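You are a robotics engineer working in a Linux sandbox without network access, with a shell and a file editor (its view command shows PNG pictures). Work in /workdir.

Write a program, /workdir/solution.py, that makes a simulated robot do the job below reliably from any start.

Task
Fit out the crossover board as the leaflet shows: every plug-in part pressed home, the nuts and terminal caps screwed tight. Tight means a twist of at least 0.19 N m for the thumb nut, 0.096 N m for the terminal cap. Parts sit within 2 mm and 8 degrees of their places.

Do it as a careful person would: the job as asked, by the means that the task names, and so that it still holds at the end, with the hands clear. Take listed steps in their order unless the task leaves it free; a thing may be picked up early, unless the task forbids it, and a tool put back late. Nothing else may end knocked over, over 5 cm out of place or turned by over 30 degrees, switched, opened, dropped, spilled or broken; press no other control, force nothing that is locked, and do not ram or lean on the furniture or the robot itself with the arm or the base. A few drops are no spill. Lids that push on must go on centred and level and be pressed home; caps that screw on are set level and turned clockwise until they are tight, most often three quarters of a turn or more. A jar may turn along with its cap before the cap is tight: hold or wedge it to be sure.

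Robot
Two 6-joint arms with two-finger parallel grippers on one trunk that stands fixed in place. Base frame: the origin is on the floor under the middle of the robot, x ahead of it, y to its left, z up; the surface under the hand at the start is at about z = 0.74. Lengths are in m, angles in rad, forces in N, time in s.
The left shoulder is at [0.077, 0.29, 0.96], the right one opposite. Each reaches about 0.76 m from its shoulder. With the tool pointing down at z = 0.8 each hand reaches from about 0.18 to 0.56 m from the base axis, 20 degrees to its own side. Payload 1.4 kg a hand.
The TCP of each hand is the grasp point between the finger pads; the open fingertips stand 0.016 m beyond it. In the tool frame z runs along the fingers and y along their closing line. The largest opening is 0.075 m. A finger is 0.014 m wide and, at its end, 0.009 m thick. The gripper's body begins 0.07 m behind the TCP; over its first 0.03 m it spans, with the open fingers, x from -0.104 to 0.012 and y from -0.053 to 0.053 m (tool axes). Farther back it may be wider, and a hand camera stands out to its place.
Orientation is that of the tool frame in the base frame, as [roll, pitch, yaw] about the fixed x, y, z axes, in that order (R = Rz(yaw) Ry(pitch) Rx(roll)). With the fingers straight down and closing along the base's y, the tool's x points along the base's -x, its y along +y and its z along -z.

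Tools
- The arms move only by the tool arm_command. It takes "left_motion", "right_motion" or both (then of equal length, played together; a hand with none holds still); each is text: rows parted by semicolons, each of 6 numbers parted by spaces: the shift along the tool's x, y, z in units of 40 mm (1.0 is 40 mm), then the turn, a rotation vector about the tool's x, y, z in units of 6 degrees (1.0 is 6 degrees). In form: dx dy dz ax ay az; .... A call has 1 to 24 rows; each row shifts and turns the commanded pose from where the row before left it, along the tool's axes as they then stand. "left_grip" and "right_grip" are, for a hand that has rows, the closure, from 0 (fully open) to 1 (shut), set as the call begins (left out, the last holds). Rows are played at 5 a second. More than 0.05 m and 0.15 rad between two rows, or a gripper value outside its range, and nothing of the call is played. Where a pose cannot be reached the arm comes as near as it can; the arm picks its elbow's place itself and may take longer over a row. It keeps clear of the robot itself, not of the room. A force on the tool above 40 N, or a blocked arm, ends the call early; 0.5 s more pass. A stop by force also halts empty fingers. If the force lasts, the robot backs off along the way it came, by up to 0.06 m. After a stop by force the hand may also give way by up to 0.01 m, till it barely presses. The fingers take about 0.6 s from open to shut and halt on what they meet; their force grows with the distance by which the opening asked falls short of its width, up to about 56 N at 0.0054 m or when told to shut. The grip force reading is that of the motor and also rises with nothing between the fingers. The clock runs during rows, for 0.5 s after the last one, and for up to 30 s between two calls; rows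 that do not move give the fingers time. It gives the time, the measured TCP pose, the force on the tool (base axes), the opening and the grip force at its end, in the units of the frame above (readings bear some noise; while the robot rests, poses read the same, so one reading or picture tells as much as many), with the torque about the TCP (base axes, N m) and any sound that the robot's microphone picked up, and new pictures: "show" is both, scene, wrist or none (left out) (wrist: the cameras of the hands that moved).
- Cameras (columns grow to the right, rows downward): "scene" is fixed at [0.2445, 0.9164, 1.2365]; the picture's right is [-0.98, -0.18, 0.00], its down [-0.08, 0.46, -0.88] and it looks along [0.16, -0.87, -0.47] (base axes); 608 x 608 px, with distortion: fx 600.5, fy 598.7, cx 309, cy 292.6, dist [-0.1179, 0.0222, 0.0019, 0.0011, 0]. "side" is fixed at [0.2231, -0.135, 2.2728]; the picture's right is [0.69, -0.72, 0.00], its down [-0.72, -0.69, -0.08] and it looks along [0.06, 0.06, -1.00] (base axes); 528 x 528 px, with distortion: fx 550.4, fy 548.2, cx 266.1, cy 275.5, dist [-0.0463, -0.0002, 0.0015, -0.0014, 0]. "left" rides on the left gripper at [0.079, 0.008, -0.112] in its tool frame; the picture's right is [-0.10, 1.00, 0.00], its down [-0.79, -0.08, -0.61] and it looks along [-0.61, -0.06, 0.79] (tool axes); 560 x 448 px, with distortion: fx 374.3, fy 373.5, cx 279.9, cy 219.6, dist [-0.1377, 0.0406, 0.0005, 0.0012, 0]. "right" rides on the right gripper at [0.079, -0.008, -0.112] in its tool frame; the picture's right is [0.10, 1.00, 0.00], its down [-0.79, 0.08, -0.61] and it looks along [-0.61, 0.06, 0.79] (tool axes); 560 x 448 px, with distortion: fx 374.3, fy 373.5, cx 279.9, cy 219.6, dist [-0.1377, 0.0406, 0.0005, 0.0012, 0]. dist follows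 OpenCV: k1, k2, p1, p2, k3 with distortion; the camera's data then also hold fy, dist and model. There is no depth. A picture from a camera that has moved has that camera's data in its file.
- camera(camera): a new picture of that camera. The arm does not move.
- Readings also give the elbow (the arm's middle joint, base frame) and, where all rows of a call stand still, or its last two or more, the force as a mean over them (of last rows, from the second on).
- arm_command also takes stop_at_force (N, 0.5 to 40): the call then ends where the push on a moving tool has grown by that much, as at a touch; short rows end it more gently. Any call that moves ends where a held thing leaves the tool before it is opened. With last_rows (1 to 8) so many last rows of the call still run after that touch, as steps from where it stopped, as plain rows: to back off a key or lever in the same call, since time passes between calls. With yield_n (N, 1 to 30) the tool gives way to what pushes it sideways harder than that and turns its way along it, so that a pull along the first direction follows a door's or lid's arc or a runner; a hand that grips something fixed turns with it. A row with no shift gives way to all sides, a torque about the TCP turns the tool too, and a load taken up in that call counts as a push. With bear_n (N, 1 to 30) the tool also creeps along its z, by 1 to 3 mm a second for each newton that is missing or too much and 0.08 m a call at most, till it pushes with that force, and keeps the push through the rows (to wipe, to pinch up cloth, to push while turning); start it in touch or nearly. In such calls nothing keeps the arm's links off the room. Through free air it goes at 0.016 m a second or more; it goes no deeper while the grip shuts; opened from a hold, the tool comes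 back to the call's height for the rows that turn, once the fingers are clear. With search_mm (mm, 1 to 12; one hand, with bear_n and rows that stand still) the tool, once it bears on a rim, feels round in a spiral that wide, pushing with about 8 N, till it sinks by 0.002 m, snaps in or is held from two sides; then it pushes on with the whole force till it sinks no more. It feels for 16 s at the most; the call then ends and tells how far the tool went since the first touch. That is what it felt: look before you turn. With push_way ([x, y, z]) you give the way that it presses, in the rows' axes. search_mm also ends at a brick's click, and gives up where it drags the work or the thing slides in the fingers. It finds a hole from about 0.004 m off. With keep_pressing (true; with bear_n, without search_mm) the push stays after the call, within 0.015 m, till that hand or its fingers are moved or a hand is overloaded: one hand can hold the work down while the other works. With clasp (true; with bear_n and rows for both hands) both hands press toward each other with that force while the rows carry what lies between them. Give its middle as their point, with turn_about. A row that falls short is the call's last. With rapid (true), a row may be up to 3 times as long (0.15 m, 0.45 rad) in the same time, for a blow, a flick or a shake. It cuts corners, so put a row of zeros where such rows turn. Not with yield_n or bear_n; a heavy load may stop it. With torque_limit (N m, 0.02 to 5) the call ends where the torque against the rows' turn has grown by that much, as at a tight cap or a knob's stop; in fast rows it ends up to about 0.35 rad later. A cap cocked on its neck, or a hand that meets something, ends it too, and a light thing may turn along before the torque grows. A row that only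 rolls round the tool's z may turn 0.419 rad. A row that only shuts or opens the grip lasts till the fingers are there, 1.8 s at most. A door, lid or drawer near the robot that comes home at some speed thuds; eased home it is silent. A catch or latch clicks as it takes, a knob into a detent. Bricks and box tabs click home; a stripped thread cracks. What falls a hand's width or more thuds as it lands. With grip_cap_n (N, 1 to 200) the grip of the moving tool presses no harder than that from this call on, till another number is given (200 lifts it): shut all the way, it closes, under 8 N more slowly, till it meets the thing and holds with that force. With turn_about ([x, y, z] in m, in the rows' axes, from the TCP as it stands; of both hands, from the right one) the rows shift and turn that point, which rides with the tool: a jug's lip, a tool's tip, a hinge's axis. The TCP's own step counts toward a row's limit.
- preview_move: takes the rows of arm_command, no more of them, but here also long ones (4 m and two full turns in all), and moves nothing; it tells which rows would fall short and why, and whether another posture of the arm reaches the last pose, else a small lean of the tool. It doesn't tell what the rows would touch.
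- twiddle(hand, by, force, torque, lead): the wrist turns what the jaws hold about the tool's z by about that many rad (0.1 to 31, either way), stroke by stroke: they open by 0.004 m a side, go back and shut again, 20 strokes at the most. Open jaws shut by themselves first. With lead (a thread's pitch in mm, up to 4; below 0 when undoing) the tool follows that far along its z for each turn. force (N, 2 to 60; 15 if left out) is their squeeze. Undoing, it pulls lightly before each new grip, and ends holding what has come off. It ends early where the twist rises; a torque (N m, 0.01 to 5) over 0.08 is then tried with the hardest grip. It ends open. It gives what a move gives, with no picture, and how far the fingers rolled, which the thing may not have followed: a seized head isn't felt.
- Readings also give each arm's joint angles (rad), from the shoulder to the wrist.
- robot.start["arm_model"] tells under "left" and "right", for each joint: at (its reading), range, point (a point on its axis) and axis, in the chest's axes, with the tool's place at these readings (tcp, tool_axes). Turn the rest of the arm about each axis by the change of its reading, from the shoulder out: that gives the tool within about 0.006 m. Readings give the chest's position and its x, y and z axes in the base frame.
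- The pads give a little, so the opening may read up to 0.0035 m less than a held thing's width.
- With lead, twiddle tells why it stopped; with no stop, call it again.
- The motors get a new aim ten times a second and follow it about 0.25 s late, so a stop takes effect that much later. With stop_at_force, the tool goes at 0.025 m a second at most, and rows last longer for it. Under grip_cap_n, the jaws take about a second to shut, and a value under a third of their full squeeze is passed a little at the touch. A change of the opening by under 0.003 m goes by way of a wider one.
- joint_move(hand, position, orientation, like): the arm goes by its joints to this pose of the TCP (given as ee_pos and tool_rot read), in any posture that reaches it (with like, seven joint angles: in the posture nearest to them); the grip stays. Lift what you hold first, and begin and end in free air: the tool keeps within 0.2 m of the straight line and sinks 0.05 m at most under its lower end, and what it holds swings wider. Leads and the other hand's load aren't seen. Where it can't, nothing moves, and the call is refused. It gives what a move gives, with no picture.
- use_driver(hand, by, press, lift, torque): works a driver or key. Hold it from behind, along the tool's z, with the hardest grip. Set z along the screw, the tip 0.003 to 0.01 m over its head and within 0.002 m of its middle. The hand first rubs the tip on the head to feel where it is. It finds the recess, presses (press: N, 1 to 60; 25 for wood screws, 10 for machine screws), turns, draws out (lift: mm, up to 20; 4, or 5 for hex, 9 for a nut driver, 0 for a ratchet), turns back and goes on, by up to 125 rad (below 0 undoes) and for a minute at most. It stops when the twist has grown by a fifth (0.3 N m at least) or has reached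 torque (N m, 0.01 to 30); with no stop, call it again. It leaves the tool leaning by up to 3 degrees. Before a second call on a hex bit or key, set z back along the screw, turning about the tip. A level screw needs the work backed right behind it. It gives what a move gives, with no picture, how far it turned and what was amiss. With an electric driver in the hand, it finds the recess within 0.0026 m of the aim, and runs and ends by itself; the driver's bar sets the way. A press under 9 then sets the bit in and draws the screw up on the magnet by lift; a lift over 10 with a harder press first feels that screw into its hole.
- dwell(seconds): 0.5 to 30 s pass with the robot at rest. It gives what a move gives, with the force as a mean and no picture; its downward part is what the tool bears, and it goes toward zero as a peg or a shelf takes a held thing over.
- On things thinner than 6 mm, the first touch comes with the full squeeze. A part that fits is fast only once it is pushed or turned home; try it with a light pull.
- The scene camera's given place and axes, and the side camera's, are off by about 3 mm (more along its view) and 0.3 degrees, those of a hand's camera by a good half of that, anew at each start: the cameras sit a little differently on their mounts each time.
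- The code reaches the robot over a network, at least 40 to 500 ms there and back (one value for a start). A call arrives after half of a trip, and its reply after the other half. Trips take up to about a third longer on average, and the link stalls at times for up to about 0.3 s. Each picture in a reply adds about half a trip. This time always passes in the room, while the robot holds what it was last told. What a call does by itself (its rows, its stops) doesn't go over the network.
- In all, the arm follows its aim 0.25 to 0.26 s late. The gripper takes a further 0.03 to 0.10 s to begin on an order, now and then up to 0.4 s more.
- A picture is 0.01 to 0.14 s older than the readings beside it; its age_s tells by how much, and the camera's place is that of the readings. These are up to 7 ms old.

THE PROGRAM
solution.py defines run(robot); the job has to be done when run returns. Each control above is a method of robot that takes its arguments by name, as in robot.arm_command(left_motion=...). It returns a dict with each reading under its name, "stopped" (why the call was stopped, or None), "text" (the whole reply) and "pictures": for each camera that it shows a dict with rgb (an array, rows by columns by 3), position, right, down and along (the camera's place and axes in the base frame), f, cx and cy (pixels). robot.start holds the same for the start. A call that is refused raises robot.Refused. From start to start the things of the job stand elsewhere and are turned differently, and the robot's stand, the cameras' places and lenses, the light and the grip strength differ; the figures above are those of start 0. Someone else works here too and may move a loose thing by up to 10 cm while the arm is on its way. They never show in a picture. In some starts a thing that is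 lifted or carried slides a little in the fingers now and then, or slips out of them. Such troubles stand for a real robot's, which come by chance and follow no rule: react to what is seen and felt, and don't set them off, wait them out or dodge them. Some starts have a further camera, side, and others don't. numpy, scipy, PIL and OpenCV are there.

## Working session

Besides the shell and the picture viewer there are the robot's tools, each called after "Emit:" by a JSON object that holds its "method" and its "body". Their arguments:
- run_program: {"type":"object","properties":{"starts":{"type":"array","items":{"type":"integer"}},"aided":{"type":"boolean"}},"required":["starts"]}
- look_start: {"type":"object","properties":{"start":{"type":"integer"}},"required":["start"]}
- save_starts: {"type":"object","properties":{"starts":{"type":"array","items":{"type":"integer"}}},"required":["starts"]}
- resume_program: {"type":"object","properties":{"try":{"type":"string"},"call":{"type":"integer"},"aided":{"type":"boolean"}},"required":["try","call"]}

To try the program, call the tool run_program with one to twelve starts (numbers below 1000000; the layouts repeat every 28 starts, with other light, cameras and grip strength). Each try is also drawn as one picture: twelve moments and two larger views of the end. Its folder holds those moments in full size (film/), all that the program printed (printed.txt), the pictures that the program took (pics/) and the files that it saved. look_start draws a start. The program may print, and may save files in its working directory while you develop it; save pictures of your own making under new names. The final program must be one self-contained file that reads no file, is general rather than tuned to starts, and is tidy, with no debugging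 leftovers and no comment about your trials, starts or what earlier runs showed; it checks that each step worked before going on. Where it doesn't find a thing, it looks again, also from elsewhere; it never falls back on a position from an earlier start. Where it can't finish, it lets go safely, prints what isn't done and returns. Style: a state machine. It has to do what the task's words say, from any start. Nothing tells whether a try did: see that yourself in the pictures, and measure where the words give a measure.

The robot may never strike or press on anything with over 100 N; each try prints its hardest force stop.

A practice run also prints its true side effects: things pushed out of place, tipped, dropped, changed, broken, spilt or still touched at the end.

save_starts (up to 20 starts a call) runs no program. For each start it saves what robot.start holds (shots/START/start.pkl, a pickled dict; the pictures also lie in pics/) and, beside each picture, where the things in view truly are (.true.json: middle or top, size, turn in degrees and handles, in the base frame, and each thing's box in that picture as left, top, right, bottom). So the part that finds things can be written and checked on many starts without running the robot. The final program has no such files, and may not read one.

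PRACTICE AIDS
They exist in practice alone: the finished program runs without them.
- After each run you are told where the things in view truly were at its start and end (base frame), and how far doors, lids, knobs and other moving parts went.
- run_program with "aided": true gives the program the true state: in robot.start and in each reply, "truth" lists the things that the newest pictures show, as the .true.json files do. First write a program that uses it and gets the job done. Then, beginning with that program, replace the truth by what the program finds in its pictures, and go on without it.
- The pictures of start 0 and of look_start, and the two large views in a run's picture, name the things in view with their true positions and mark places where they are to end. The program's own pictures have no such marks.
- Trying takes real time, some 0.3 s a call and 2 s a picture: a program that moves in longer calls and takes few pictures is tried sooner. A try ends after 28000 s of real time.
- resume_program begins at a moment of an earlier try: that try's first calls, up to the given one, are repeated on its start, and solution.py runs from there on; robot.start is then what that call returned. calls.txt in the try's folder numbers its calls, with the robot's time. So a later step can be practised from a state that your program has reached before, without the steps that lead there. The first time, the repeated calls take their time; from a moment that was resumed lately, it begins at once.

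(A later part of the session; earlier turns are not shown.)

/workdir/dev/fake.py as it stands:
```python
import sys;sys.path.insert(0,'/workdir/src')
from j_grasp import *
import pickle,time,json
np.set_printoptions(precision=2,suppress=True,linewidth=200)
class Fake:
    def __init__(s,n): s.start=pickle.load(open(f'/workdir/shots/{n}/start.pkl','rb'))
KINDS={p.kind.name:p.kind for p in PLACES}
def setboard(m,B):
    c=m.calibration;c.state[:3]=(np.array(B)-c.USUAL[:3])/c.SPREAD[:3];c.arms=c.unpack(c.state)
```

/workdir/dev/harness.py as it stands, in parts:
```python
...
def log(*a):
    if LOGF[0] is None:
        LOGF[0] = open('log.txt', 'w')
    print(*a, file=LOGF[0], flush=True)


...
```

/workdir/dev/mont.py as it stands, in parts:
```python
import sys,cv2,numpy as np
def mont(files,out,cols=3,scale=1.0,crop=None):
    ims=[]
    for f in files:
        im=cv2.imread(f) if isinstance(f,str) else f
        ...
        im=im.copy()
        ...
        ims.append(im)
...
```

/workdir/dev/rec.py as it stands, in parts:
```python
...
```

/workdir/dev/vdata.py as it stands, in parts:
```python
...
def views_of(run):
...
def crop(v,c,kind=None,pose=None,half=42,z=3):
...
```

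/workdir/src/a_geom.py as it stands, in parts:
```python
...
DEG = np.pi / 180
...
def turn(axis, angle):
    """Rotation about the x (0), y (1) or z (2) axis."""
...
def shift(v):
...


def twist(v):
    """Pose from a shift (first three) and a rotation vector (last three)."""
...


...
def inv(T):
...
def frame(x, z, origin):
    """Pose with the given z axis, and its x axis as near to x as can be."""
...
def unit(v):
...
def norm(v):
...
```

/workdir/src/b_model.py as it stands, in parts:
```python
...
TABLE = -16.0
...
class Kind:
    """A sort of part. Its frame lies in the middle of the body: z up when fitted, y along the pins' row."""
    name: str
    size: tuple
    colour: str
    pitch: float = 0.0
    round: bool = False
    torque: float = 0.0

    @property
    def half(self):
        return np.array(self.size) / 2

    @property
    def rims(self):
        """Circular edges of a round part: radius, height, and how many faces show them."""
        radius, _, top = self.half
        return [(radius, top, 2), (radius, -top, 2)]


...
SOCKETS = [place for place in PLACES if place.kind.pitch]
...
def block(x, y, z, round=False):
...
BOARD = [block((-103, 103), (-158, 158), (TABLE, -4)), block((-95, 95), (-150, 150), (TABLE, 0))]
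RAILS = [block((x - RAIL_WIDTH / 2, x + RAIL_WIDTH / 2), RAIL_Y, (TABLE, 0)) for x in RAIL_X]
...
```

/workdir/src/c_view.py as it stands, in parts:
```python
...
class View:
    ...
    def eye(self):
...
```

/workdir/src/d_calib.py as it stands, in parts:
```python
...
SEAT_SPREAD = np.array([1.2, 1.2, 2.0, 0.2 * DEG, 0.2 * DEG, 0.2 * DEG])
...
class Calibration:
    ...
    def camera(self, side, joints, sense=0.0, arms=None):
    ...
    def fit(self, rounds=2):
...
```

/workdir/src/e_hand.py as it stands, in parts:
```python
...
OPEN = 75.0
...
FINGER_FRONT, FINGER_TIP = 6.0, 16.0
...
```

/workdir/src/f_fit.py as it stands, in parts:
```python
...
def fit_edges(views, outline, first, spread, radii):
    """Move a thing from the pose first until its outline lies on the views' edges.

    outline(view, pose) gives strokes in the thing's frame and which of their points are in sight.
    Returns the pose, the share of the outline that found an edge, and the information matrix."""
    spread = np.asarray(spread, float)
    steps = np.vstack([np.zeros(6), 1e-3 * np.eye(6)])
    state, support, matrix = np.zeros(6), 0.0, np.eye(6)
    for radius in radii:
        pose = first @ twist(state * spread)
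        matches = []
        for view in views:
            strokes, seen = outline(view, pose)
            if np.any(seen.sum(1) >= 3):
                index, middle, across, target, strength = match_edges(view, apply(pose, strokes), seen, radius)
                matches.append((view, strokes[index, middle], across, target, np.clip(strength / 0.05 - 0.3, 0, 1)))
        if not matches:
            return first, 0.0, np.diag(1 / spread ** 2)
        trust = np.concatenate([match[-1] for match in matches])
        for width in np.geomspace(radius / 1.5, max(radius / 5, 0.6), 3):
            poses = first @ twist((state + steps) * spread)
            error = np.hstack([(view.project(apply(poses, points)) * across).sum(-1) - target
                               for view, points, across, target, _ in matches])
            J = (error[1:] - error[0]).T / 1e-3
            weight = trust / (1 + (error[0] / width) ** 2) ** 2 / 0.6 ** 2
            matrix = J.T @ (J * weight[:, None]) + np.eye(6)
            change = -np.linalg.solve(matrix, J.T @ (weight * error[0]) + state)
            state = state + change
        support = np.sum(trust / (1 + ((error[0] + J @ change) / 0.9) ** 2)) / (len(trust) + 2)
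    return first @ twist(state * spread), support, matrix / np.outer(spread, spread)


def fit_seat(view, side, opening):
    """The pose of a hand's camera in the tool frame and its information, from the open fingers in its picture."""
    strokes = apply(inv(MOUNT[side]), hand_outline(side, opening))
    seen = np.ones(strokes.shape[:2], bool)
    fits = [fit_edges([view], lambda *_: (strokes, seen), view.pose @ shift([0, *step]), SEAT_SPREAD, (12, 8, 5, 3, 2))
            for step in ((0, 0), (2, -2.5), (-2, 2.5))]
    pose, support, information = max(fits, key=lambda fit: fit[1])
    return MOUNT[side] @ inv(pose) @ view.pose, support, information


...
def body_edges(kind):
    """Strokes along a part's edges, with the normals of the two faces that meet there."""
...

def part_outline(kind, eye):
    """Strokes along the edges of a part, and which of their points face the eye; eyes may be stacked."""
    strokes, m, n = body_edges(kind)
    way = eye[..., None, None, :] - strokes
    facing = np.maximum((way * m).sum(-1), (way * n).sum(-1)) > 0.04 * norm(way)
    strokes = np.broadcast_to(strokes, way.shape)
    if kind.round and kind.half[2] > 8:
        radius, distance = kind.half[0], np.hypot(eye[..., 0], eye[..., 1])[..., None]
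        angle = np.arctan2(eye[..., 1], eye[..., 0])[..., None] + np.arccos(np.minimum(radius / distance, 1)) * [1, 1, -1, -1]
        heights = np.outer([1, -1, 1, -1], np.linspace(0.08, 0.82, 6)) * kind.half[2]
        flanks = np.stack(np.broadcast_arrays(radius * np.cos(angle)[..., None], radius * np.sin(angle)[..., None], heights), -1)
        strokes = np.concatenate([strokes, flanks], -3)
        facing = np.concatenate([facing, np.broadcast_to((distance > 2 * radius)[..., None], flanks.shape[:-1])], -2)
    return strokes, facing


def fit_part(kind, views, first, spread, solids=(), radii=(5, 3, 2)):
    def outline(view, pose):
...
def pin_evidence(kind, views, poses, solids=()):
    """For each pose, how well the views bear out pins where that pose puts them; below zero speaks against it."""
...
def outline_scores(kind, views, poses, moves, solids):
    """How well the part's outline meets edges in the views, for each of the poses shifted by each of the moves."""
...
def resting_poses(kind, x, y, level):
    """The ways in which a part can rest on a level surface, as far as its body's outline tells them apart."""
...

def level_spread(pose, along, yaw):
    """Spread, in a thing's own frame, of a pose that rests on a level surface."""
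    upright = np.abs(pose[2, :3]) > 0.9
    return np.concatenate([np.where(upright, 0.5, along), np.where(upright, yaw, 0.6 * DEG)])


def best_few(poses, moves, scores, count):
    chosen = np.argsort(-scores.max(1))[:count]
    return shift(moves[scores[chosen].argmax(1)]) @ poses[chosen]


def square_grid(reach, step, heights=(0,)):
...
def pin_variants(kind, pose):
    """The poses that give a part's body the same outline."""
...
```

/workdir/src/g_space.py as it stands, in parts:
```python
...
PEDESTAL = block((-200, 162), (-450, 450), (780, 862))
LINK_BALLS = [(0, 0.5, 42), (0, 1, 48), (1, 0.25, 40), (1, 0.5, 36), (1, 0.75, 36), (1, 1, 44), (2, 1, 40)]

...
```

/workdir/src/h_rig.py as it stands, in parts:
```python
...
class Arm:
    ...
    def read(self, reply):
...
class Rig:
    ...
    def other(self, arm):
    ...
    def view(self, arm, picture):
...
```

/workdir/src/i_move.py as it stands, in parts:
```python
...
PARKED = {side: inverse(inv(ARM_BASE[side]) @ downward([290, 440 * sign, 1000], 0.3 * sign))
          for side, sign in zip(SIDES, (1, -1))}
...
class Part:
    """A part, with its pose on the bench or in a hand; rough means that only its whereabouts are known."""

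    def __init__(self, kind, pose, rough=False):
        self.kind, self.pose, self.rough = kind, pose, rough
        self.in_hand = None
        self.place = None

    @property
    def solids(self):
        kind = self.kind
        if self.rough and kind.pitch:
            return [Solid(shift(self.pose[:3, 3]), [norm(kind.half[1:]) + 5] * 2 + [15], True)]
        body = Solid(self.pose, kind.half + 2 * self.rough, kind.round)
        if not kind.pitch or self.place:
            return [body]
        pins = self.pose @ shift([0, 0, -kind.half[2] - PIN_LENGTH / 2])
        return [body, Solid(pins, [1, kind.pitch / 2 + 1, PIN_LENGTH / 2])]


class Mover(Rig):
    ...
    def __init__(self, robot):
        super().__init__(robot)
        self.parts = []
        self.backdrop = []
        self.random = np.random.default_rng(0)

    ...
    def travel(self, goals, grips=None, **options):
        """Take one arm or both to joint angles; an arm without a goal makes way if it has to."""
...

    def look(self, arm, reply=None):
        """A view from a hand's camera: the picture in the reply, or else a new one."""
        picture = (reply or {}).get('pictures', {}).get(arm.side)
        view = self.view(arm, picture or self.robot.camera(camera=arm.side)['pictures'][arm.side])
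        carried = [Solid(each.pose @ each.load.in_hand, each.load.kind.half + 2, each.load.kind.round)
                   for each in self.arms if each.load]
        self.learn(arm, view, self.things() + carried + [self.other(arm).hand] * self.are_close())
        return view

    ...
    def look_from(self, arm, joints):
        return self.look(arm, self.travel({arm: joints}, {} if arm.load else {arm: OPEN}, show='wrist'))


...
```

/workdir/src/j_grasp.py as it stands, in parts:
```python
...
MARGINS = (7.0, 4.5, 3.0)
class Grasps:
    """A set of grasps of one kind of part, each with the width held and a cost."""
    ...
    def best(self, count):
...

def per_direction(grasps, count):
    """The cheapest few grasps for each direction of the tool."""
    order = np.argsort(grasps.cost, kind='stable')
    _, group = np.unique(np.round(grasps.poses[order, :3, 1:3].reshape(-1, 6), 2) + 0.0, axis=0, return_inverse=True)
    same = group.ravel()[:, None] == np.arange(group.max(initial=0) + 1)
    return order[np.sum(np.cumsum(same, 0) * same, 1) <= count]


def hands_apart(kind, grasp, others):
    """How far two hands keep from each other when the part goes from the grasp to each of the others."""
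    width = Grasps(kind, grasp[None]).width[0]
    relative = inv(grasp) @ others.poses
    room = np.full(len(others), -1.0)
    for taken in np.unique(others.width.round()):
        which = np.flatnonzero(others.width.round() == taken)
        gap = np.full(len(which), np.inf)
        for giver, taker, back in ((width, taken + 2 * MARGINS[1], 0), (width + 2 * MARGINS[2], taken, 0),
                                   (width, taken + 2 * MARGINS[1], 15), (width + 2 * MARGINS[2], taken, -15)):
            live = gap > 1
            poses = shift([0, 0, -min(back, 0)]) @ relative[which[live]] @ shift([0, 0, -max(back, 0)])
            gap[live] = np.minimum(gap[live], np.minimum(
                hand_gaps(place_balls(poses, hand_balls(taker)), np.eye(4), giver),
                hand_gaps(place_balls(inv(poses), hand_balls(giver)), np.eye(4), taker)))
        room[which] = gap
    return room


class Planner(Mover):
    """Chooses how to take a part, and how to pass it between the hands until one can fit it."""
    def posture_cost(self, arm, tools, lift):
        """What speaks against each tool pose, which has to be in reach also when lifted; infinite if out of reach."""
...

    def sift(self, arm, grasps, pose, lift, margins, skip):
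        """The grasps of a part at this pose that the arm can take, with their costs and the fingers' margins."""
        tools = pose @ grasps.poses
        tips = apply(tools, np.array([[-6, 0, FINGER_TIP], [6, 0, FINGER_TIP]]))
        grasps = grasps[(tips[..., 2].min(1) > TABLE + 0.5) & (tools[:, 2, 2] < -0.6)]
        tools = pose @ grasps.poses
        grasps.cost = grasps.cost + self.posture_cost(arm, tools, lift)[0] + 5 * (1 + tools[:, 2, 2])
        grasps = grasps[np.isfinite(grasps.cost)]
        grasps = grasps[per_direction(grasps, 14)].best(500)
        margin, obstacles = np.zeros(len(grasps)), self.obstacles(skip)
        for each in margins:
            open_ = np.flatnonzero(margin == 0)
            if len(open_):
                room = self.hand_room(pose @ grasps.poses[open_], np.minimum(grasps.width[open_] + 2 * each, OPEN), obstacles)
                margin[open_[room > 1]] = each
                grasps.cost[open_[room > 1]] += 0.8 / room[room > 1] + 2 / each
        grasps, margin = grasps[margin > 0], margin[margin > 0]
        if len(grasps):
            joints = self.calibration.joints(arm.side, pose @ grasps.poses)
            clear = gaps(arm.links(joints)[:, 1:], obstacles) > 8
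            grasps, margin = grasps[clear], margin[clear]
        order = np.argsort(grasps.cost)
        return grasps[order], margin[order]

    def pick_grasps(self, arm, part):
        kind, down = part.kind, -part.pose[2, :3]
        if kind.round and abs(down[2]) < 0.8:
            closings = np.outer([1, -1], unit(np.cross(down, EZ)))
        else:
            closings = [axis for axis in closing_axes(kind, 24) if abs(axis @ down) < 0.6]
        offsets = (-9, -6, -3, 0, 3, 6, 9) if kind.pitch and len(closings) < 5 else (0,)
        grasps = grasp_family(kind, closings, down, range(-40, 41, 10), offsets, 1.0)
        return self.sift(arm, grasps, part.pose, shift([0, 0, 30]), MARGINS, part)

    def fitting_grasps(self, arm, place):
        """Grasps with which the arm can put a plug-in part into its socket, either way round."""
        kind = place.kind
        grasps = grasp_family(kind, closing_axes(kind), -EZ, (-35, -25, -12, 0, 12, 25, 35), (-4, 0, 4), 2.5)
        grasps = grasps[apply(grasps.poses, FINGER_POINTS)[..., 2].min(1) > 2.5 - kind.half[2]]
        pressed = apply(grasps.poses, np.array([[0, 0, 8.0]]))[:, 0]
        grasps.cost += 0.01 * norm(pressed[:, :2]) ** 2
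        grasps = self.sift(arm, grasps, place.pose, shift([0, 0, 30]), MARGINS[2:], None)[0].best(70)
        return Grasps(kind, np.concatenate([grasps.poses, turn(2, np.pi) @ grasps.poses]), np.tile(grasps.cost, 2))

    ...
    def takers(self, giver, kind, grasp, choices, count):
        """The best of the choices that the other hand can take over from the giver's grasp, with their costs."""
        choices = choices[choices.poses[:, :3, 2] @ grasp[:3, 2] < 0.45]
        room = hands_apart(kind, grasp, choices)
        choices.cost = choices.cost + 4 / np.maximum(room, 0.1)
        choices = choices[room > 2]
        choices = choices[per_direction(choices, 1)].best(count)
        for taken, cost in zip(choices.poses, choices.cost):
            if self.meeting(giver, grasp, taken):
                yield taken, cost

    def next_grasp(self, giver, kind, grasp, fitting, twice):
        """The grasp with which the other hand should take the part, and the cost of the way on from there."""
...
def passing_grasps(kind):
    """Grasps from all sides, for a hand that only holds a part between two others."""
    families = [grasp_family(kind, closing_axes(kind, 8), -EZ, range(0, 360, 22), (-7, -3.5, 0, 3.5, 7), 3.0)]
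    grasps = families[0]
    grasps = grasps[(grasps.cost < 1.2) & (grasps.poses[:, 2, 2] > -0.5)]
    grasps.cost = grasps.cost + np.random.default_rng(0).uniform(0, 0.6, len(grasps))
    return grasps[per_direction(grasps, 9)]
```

View /workdir/dev/t.png

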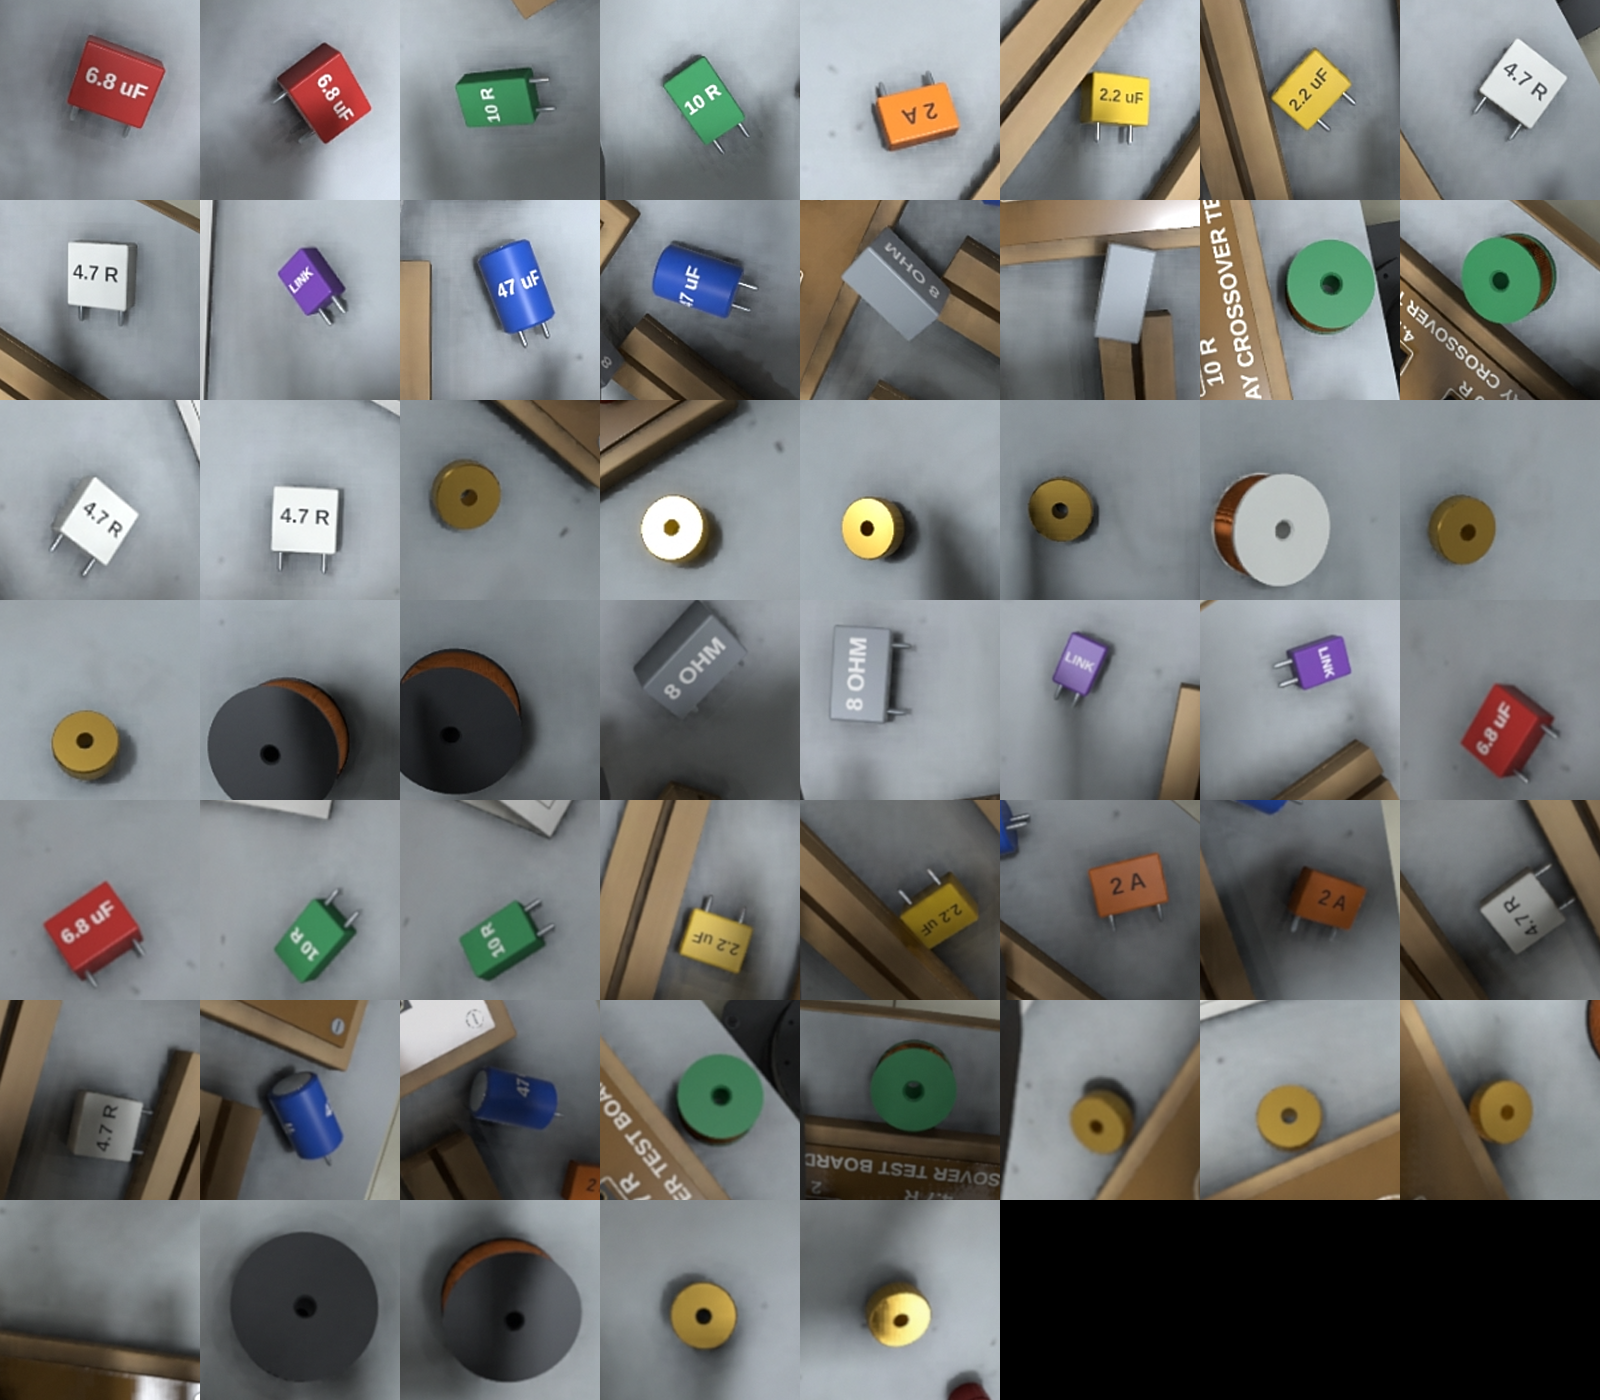

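```bash
cd /workdir/dev; cat > t15.py <<'E'
from vdata import *
def measure(kind,views,near,reach,solids):
    poses=resting_poses(kind,near[0],near[1],TABLE);moves=square_grid(reach,1.5,(-1.5,1.5))
    sc=outline_scores(kind,views,poses,moves,solids)
    fits=[fit_part(kind,views,p,level_spread(p,2,5*DEG)*[3,3,3,1,1,1],solids) for p in best_few(poses,moves,sc,5)]
    pose,sup,info=max(fits,key=lambda f:f[1]);ev=0
    if kind.pitch:
        var=pin_variants(kind,pose);ev=pin_evidence(kind,views,var,solids);pose=var[np.argmax(ev)];ev=np.sort(ev)[::-1][:2]
    return pose,sup,sc.max(),ev,[round(f[1],2) for f in fits]
ims=[]
for run in ('007_start0','007_start7'):
    res,cal=views_of(run)
    for kind,c,t,views in res:
        t0=time.time();pose,sup,sc,ev,al=measure(kind,views,c,18,BOARD+RAILS)
        print(kind.name[:8],pose[:3,3]-c,round(pose[2,3]-TABLE-abs(pose[2,:3])@kind.half,1),round(sup,2),round(sc,2),ev,np.array(al),round(time.time()-t0,2))
        ims+=[crop(v,pose[:3,3],kind,pose,30) for v in views]
mont(ims,'t.png',8)
E
python t15.py
```

```text
film cap [-9.5   3.08  2.63] 0.2 0.71 0.74 [ 2.8  -3.57] [0.68 0.71 0.48 0.42 0.48] 0.29
power re [-1.35 -1.75  2.18] -0.2 0.69 0.74 [ 7.04 -2.23] [0.66 0.65 0.69 0.42 0.44] 0.25
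tweeter  [-9.36  1.41 -0.15] -2.5 0.61 0.75 [-1.67 -2.  ] [0.61 0.61 0.59 0.53 0.52] 0.12
box capa [-5.15 -4.05  0.53] -2.3 0.74 0.74 [ 6.7 -3.5] [0.72 0.7  0.74 0.38 0.47] 0.25
cement r [-10.79  -3.44   0.97] -1.4 0.54 0.69 [ 5.14 -2.93] [0.52 0.52 0.54 0.54 0.44] 0.29
link plu [-7.25 -8.69  3.3 ] -1.0 0.56 0.72 [ 1.   -1.17] [0.55 0.55 0.54 0.55 0.56] 0.15
can capa [-6.13 -5.31  0.7 ] -1.7 0.7 0.71 [7.67 7.67] [0.7  0.66 0.66 0.51 0.51] 0.3
load plu [-11.07 -10.18  -1.95] 1.6 0.62 0.54 [-1.76 -3.16] [0.62 0.61 0.49 0.43 0.35] 0.2
small co [-11.6   -1.95   1.78] -0.6 0.86 0.74 0 [0.86] 0.09
cement r [-7.46 -4.93  0.96] -1.4 0.73 0.71 [ 7.8  -2.99] [0.72 0.72 0.73 0.73 0.71] 0.22
thumb nu [-14.79  -5.96   0.06] -2.8 0.63 0.67 0 [0.63] 0.09
thumb nu [-16.05  -4.35   0.73] -2.1 0.66 0.71 0 [0.66] 0.09
medium c [-16.88  -7.42   0.76] -1.7 0.68 0.7 0 [0.68] 0.05
thumb nu [-19.32  -7.85   0.59] -2.3 0.64 0.56 0 [0.64] 0.08
large co [-20.69  -4.73   3.34] 0.7 0.84 0.59 0 [0.84] 0.13
load plu [-14.08  12.33   0.02] 0.4 0.79 0.54 [ 4.67 -3.53] [0.73 0.79 0.39 0.61 0.47] 0.22
link plu [-10.51  15.2   -1.77] -3.3 0.65 0.72 [-2.93 -2.95] [0.63 0.65 0.63 0.65 0.52] 0.27
film cap [-5.11 11.26 -3.57] -3.1 0.72 0.72 [ 5.39 -1.63] [0.72 0.72 0.72 0.48 0.54] 0.31
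power re [-6.71 15.85 -3.34] -2.8 0.66 0.74 [ 7.32 -2.33] [0.63 0.66 0.62 0.43 0.49] 0.29
box capa [-8.8  14.33 -1.93] -1.9 0.58 0.67 [ 7.5 -3. ] [0.57 0.58 0.47 0.39 0.43] 0.27
tweeter  [-12.22   5.08  -2.07] -1.5 0.68 0.71 [ 4.83 -4.  ] [0.68 0.68 0.68 0.65 0.59] 0.27
cement r [-5.48  9.41 -1.81] -1.3 0.63 0.7 [ 6.67 -2.93] [0.62 0.62 0.62 0.62 0.63] 0.28
can capa [-5.68  2.29 -2.98] -5.4 0.51 0.64 [0.6  0.53] [0.48 0.48 0.51 0.48 0.32] 0.31
small co [-6.44  4.69 -2.6 ] -2.1 0.73 0.71 0 [0.73] 0.09
thumb nu [-5.43  7.65 -1.14] -1.2 0.59 0.71 0 [0.59] 0.06
thumb nu [-4.32  1.55 -2.58] -2.6 0.5 0.44 0 [0.5] 0.08
large co [-1.55  4.85  0.54] 1.0 0.81 0.69 0 [0.81] 0.12
thumb nu [1.68 5.45 1.21] 1.2 0.73 0.69 0 [0.73] 0.08
```

View /workdir/dev/t.png

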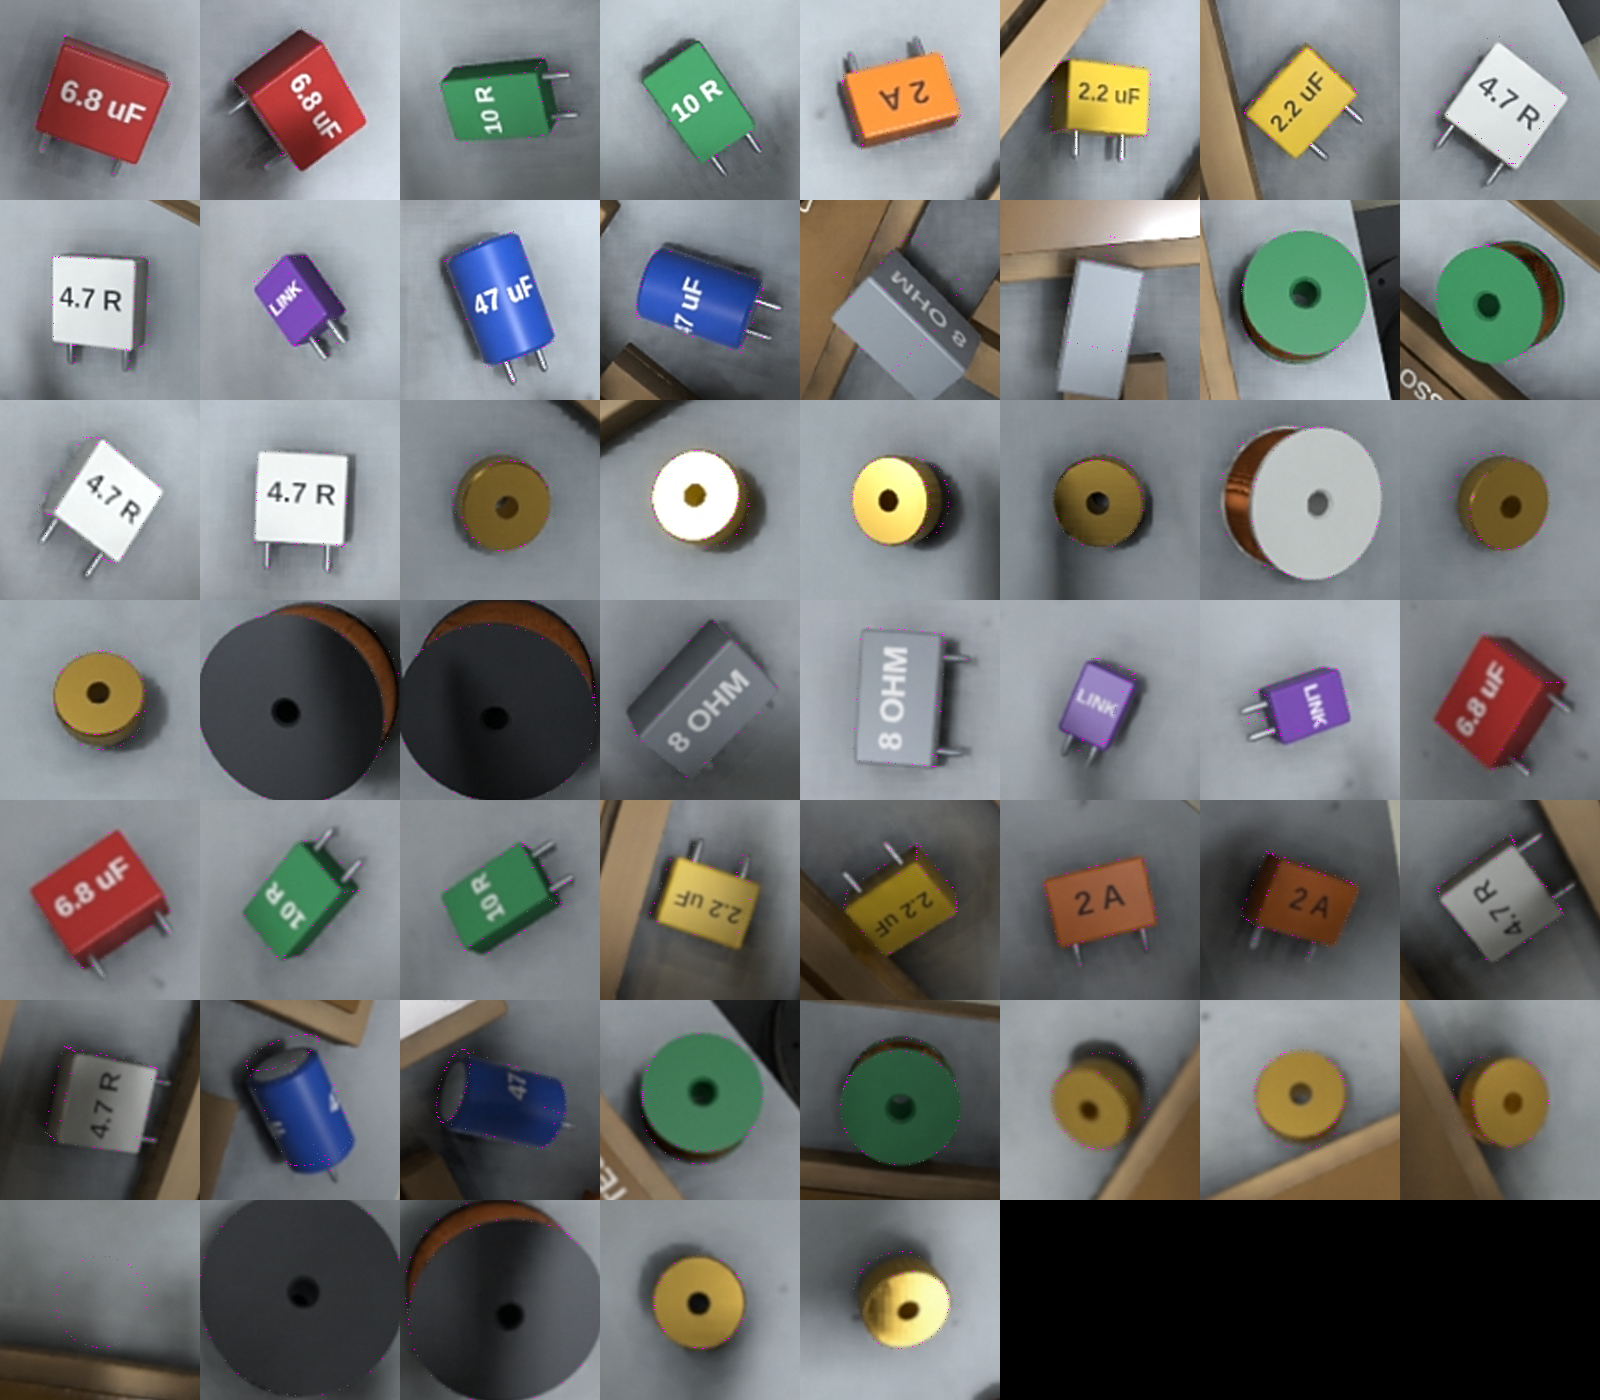

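```bash
cd /workdir; python - <<'E'
s=open('src/f_fit.py').read()
s=s.replace('''    outline(view, pose) gives strokes in the thing's frame and which of their points are in sight.
    Returns the pose, the share of the outline that found an edge, and the information matrix."""
    spread = np.asarray(spread, float)
''','''    outline(view, pose) gives strokes in the thing's frame and which of their points are in sight; the rows of
    spread are the twists by which first may be off. Returns the pose, the share of the outline that found an edge,
    and the information matrix."""
''')
s=s.replace("first @ twist(state * spread)","first @ twist(state @ spread)").replace("twist((state + steps) * spread)","twist((state + steps) @ spread)")
s=s.replace("return first, 0.0, np.diag(1 / spread ** 2)","return first, 0.0, np.linalg.inv(spread.T @ spread)")
s=s.replace("support, matrix / np.outer(spread, spread)","support, np.linalg.inv(spread) @ matrix @ np.linalg.inv(spread).T")
s=s.replace('''    fits = [fit_edges([view], lambda *_: (strokes, seen), view.pose @ shift([0, *step]), SEAT_SPREAD, (12, 8, 5, 3, 2))
            for step in ((0, 0), (2, -2.5), (-2, 2.5))]''','''    fits = [fit_edges([view], lambda *_: (strokes, seen), view.pose @ shift([0, *step]), np.diag(SEAT_SPREAD),
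                      (12, 8, 5, 3, 2)) for step in ((0, 0), (2, -2.5), (-2, 2.5))]''')
old=s[s.index("def level_spread"):s.index("def best_few")]
s=s.replace(old,'''def spread_along(axes, shifts, turns):
    """A spread in mm and degrees along the columns of axes, which are given in the thing's frame."""
    return np.kron(np.eye(2), axes[:3, :3].T) * np.concatenate([shifts, np.multiply(turns, DEG)])[:, None]


''')
old=s[s.index("def part_outline"):s.index("    if kind.round and kind.half[2] > 8")]
s=s.replace(old,'''def part_outline(kind, eye):
    """Strokes along the edges of a part, and which of their points face the eye; eyes may be stacked."""
    strokes, m, n = body_edges(kind)
    way = unit(eye[..., None, None, :] - strokes)
    a, b = (way * m).sum(-1, keepdims=True), (way * n).sum(-1, keepdims=True)
    facing = np.maximum(a, b)[..., 0] > 0.04
    outward = unit(np.where(a * b < 0, np.abs(b) * m + np.abs(a) * n, m + n))
    strokes = strokes + kind.bevel * (outward - m - n) * ((m * n).sum(-1, keepdims=True) < 0.5)
''')
open('src/f_fit.py','w').write(s)
s=open('src/b_model.py').read()
s=s.replace("    torque: float = 0.0\n","    torque: float = 0.0\n    bevel: float = 0.8\n")
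open('src/b_model.py','w').write(s)
E
cd dev; cat > t16.py <<'E'
from vdata import *
import dataclasses,f_fit
from scipy.optimize import least_squares
data=[]
for run in ('007_start0','007_start7'):
    res,cal=views_of(run)
    for kind,c,t,views in res:
        poses=resting_poses(kind,c[0],c[1],TABLE);moves=square_grid(21,1.5,(-1.5,1.5));sc=outline_scores(kind,views,poses,moves,BOARD+RAILS)
        pose,sup,_=max([fit_part(kind,views,p,spread_along(inv(p),[5,5,2],[1,1,8]),BOARD+RAILS) for p in best_few(poses,moves,sc,5)],key=lambda f:f[1])
        if sup>0.6 and len(views)==2: data.append((kind,views,pose))
def depth_errors(kind,views,pose):
    p2,sup,_=fit_part(kind,views,pose,spread_along(inv(pose),[5,5,5],[1,1,8]),BOARD+RAILS,(3,2,2))
    out=[]
    for v in views:
        p1=fit_part(kind,[v],p2,spread_along(inv(p2),[15,15,15],[1,1,8]),BOARD+RAILS,(2,2,2))[0]
        out.append(norm(p1[:3,3]-v.eye)-norm(p2[:3,3]-v.eye))
    return sup,np.array(out),p2[2,3]-TABLE-abs(p2[2,:3])@kind.half
for mode in ('log','lin','sq'):
  for kind,views,pose in data:
    for v in views:
        f=v.rgb.astype(np.float32);v.__dict__['light']={'log':np.log(f+25),'lin':f/120,'sq':(f/255)**2.2*2}[mode]
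  for bev in (0,0.5,1.0):
    R=[(k,)+depth_errors(dataclasses.replace(k,bevel=bev),v,p) for k,v,p in data]
    box=[r for r in R if r[0].pitch and not r[0].round]
    print(mode,bev,round(np.mean([r[1] for r in box]),3),np.mean([r[2] for r in box]).round(2),np.std([r[2] for r in box]).round(2),np.mean([r[3] for r in box]).round(2),' '.join(f'{r[0].name[:3]}{r[2].mean():.0f}' for r in R))
E
python t16.py
```

```text
log 0 0.701 2.52 2.33 -1.57 fil3 pow3 box3 can0 sma-0 cem2 thu2 thu6 thu0 lar1 loa1 lin-1 fil4 pow5 box3 twe2 cem2 sma-2 thu8 lar0 thu1
log 0.5 0.741 0.95 2.15 -1.4 fil2 pow1 box0 can-1 sma-2 cem1 thu-0 thu4 thu0 lar0 loa0 lin-3 fil2 pow3 box2 twe0 cem1 sma-2 thu6 lar-0 thu0
log 1.0 0.752 -0.35 1.89 -1.13 fil-0 pow-0 box-2 can-2 sma-3 cem-1 thu-1 thu3 thu-1 lar-0 loa-1 lin-4 fil1 pow1 box2 twe-1 cem0 sma-3 thu3 lar-1 thu-2
lin 0 0.71 2.45 2.37 -1.51 fil3 pow3 box3 can-0 sma-0 cem3 thu2 thu6 thu3 lar1 loa1 lin-2 fil3 pow4 box3 twe3 cem3 sma-2 thu7 lar-0 thu1
lin 0.5 0.756 0.98 2.1 -1.32 fil1 pow1 box1 can-1 sma-1 cem2 thu0 thu4 thu0 lar-0 loa0 lin-4 fil1 pow2 box2 twe2 cem1 sma-3 thu5 lar-1 thu2
lin 1.0 0.757 -0.31 1.99 -1.06 fil-1 pow-1 box-1 can-2 sma-3 cem0 thu4 thu3 thu-1 lar-0 loa-1 lin-4 fil0 pow1 box1 twe1 cem1 sma-4 thu3 lar-1 thu1
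sq 0 0.66 2.49 2.68 -1.6 fil2 pow3 box5 can-2 sma-0 cem4 thu3 thu6 thu2 lar-0 loa0 lin-3 fil2 pow2 box4 twe4 cem3 sma-2 thu6 lar-1 thu1
sq 0.5 0.709 1.21 2.53 -1.22 fil1 pow1 box3 can-2 sma-1 cem3 thu5 thu4 thu-1 lar-1 loa1 lin-4 fil0 pow1 box3 twe3 cem2 sma-3 thu4 lar-1 thu3
sq 1.0 0.708 -0.12 2.63 -0.96 fil-1 pow-1 box1 can-1 sma-3 cem1 thu4 thu3 thu1 lar-1 loa-0 lin-5 fil-1 pow-1 box2 twe2 cem0 sma-4 thu2 lar-2 thu1
```

```bash
cd /workdir; python - <<'E'
s=open('src/b_model.py').read()
s=s.replace("    bevel: float = 0.8\n","")
s=s.replace('''    @property
    def rims(self):''','''    @property
    def bevel(self):
        return 0.9 if self.pitch or self.torque else 0.3

    @property
    def rims(self):''')
open('src/b_model.py','w').write(s)

s=open('src/i_move.py').read()
s=s.replace('''        return self.look(arm, self.travel({arm: joints}, {} if arm.load else {arm: OPEN}, show='wrist'))
''','''        return self.look(arm, self.go_alone(arm, joints, None if arm.load else OPEN))

    def go_alone(self, arm, joints, opening=None):
        """Take an arm to joint angles and a picture from there, with the other arm out of the way."""
        idle = self.other(arm)
        goals = {arm: joints} | ({idle: PARKED[idle.side]} if np.abs(idle.joints - PARKED[idle.side]).max() > 0.1 else {})
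        return self.travel(goals, {arm: opening} if opening else {}, show='wrist' if len(goals) == 1 else 'none')
''')
s=s.replace('''        self.backdrop = []
''','''        self.backdrop = [BACK_OF_BENCH]
''')
s=s.replace('''    def look(self, arm, reply=None):
        """A view from a hand's camera: the picture in the reply, or else a new one."""
        picture = (reply or {}).get('pictures', {}).get(arm.side)
        view = self.view(arm, picture or self.robot.camera(camera=arm.side)['pictures'][arm.side])
''','''    def picture(self, camera, reply=None):
        """The camera's picture in the reply, or else a new one."""
        return (reply or {}).get('pictures', {}).get(camera) or self.robot.camera(camera=camera)['pictures'][camera]

    def look(self, arm, reply=None):
        view = self.view(arm, self.picture(arm.side, reply))
''')
open('src/i_move.py','w').write(s)
s=open('src/g_space.py').read()
s=s.replace('''LINK_BALLS =''','''BACK_OF_BENCH = block((330, 700), (-900, 900), (TABLE, 110))
LINK_BALLS =''',1)
open('src/g_space.py','w').write(s)

s=open('src/j_grasp.py').read()
old=s[s.index("def per_direction"):s.index("def hands_apart")]
s=s.replace(old,'''def varied(grasps, count):
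    """The cheapest few grasps for each direction of the tool and each height of the fingertips on the part."""
    grasps = grasps.best(len(grasps))
    heights = np.round((grasps.poses[:, 2, 3] + FINGER_TIP * grasps.poses[:, 2, 2]) / 3)
    keys = np.c_[np.round(grasps.poses[:, :3, 1:3].reshape(-1, 6), 2), heights * bool(grasps.kind.pitch)] + 0.0
    group = np.unique(keys, axis=0, return_inverse=True)[1].ravel()
    order = np.argsort(group, kind='stable')
    return grasps[np.sort(order[np.arange(len(order)) - np.searchsorted(group[order], group[order]) < count])]


''')
s=s.replace("grasps = grasps[per_direction(grasps, 14)].best(500)","grasps = varied(grasps, depths).best(700)")
s=s.replace("def sift(self, arm, grasps, pose, lift, margins, skip):","def sift(self, arm, grasps, pose, margins, skip, depths):")
s=s.replace("self.posture_cost(arm, tools, lift)[0]","self.posture_cost(arm, tools, shift([0, 0, 30]))[0]")
s=s.replace("return self.sift(arm, grasps, part.pose, shift([0, 0, 30]), MARGINS, part)","return self.sift(arm, grasps, part.pose, MARGINS, part, 4 if kind.pitch else 3)")
s=s.replace("offsets = (-9, -6, -3, 0, 3, 6, 9) if","offsets = range(-12, 13, 3) if")
s=s.replace("grasps = self.sift(arm, grasps, place.pose, shift([0, 0, 30]), MARGINS[2:], None)[0].best(70)","grasps = varied(self.sift(arm, grasps, place.pose, MARGINS[2:], None, 3)[0], 2).best(150)")
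s=s.replace("choices = choices[per_direction(choices, 1)].best(count)","choices = varied(choices, 1).best(count)")
s=s.replace("return grasps[per_direction(grasps, 9)]","return varied(grasps, 1)")
open('src/j_grasp.py','w').write(s)
E
cd dev; cat > t11.py <<'E'
from fake import *
m=Planner(Fake(0));setboard(m,[385,-31,756]);L,R=m.arms
rng=np.random.default_rng(1)
for place in SOCKETS:
    t=time.time();fit={a:m.fitting_grasps(a,place) for a in m.arms};t1=time.time()-t
    part=Part(place.kind,shift([120,300,TABLE+place.kind.half[0]])@turn(2,rng.random()*6.28)@turn(1,np.pi/2))
    t=time.time();picks,margin=m.pick_grasps(L,part);t2=time.time()-t;picks=varied(picks,1)
    print(place.kind.name,[(len(f),f.cost.min(initial=99).round(2)) for f in fit.values()],round(t1,2),len(picks),picks.cost[:3],margin[:3],round(t2,2),len(passing_grasps(place.kind)))
    for twice in (False,True):
        t=time.time();res=[(m.next_grasp(L,place.kind,picks.poses[k],fit,twice),k) for k in range(min(len(picks),25 if not twice else 8))]
        (g,c),k=min(res,key=lambda r:r[0][1]+picks.cost[r[1]])
        print('   ',k,picks.poses[k][:3,3],picks.poses[k][:3,2],twice,round(picks.cost[k],1),round(c,2),None if g is None else (g[:3,3],g[:3,1],g[:3,2],hands_apart(place.kind,picks.poses[k],Grasps(place.kind,g[None]))),round(time.time()-t,2))
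E
python t11.py | sed 's/array//g; s/np.float64//g'
```

```text
film capacitor [(300, (1.14)), (152, (1.26))] 0.15 53 [0.9  0.91 0.91] [7. 7. 7.] 0.19 430
    4 [-9.46  0.   -6.  ] [ 1. -0. -0.] False 0.9 1.99 (([-0.  , -2.8 , 13.17]), ([-1.,  0.,  0.]), ([ 0.  ,  0.21, -0.98]), ([6.41])) 2.56
    5 [-9.46  0.    9.  ] [ 1. -0. -0.] True 1.0 7.1 (([  0.  ,  -3.63, -15.43]), ([1., 0., 0.]), ([0.  , 0.44, 0.9 ]), ([2.43])) 1.86
film capacitor [(234, (1.17)), (240, (1.16))] 0.09 53 [0.9  0.91 0.91] [7. 7. 7.] 0.13 430
    20 [-10.6    0.   -10.24] [ 0.94 -0.    0.34] False 1.2 2.23 (([ 0.  ,  4.  , 15.96]), ([ 1., -0.,  0.]), ([ 0.,  0., -1.]), ([5.49])) 2.06
    4 [-9.46  0.    6.  ] [ 1. -0. -0.] True 0.9 5.77 (([  0.  ,   6.8 , -15.55]), ([-1.,  0.,  0.]), ([-0.  , -0.74,  0.67]), ([9.3])) 16.89
box capacitor [(190, (1.25)), (138, (1.28))] 0.07 82 [1.03 1.03 1.04] [7. 7. 7.] 0.17 392
    19 [-11.79   0.    -7.49] [ 0.94 -0.    0.34] False 1.4 2.94 (([ 0.  ,  4.08, 19.21]), ([ 1., -0.,  0.]), ([-0.  , -0.21, -0.98]), ([4.49])) 1.25
    4 [-10.64   0.     6.  ] [ 1. -0. -0.] True 1.1 6.58 (([  0.  ,   8.54, -12.4 ]), ([-1.,  0.,  0.]), ([-0.  , -0.74,  0.67]), ([5.65])) 8.68
can capacitor [(300, (1.17)), (300, (1.12))] 0.31 58 [1.02 1.03 1.03] [7. 7. 7.] 0.06 880
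    23 [ -8.49   0.   -12.67] [0.94 0.   0.34] False 1.3 3.07 (([ 0.  ,  0.  , 19.32]), ([ 1., -0.,  0.]), ([ 0.,  0., -1.]), ([2.33])) 1.91
    6 [-7.32  0.    9.  ] [ 1.  0. -0.] True 1.0 5.85 (([  0.  ,  -7.44, -16.12]), ([1., 0., 0.]), ([0.  , 0.74, 0.67]), ([8.41])) 19.67
link plug [(108, (1.38)), (300, (1.22))] 0.11 105 [1.09 1.09 1.11] [7. 7. 7.] 0.18 386
    16 [-10.87   0.    -9.  ] [ 1. -0. -0.] False 1.3 2.32 (([ 0.  ,  0.  , 19.37]), ([0., 1., 0.]), ([ 0.,  0., -1.]), ([6.37])) 2.26
    0 [-11.87   0.     3.  ] [ 1. -0. -0.] True 1.1 inf None 0.52
cement resistor [(300, (1.13)), (208, (1.2))] 0.11 54 [1.09 1.09 1.09] [7. 7. 7.] 0.14 426
    6 [-11.34   0.    -9.  ] [ 1. -0. -0.] False 1.2 2.11 (([-0.  , -3.4 , 15.98]), ([-1.,  0.,  0.]), ([ 0.  ,  0.21, -0.98]), ([5.98])) 3.07
    5 [-11.34   0.     9.  ] [ 1. -0. -0.] True 1.2 7.55 (([  0.  ,  -5.33, -18.92]), ([1., 0., 0.]), ([0.  , 0.44, 0.9 ]), ([2.17])) 2.9
power resistor [(300, (1.09)), (270, (1.11))] 0.12 96 [1.09 1.1  1.1 ] [7. 7. 7.] 0.18 424
    8 [-12.22   0.   -11.29] [ 0.98 -0.    0.17] False 1.2 2.58 (([ 0. ,  0. , 23.5]), ([0., 1., 0.]), ([ 0.,  0., -1.]), ([4.61])) 1.82
    6 [-11.   0.   9.] [ 1. -0. -0.] True 1.1 5.97 (([  0.  ,  -7.21, -15.91]), ([1., 0., 0.]), ([0.  , 0.74, 0.67]), ([7.7])) 16.2
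cement resistor [(218, (1.15)), (250, (1.14))] 0.1 55 [1.09 1.09 1.09] [7. 7. 7.] 0.13 426
    6 [-11.34   0.    -9.  ] [ 1. -0. -0.] False 1.2 2.06 (([ 0.  ,  0.  , 13.84]), ([-1.,  0.,  0.]), ([ 0.,  0., -1.]), ([4.84])) 3.29
    5 [-11.34   0.     9.  ] [ 1. -0. -0.] True 1.2 7.57 (([  0.  ,  -5.33, -18.92]), ([1., 0., 0.]), ([0.  , 0.44, 0.9 ]), ([2.17])) 2.48
tweeter fuse [(142, (1.31)), (226, (1.26))] 0.09 45 [1.25 1.25 1.25] [7. 7. 7.] 0.11 386
    2 [-12.31   0.    -3.  ] [ 1. -0. -0.] False 1.3 2.21 (([-0.  , -3.18, 14.98]), ([-1.,  0.,  0.]), ([ 0.  ,  0.21, -0.98]), ([5.81])) 2.95
    0 [-12.31   0.     0.  ] [ 1. -0. -0.] True 1.2 inf None 0.89
load plug [(126, (1.32)), (300, (1.2))] 0.11 53 [0.85 0.85 0.86] [7. 7. 7.] 0.15 430
    19 [-10.1    0.   -10.06] [ 0.94 -0.    0.34] False 1.2 2.13 (([-0.  , -2.59, 12.16]), ([-1.,  0.,  0.]), ([ 0.  ,  0.21, -0.98]), ([5.19])) 2.56
    4 [-8.93  0.    6.  ] [ 1. -0. -0.] True 0.9 5.89 (([  0.  ,   4.25, -10.66]), ([-1.,  0.,  0.]), ([-0.  , -0.07,  1.  ]), ([8.25])) 14.58
```

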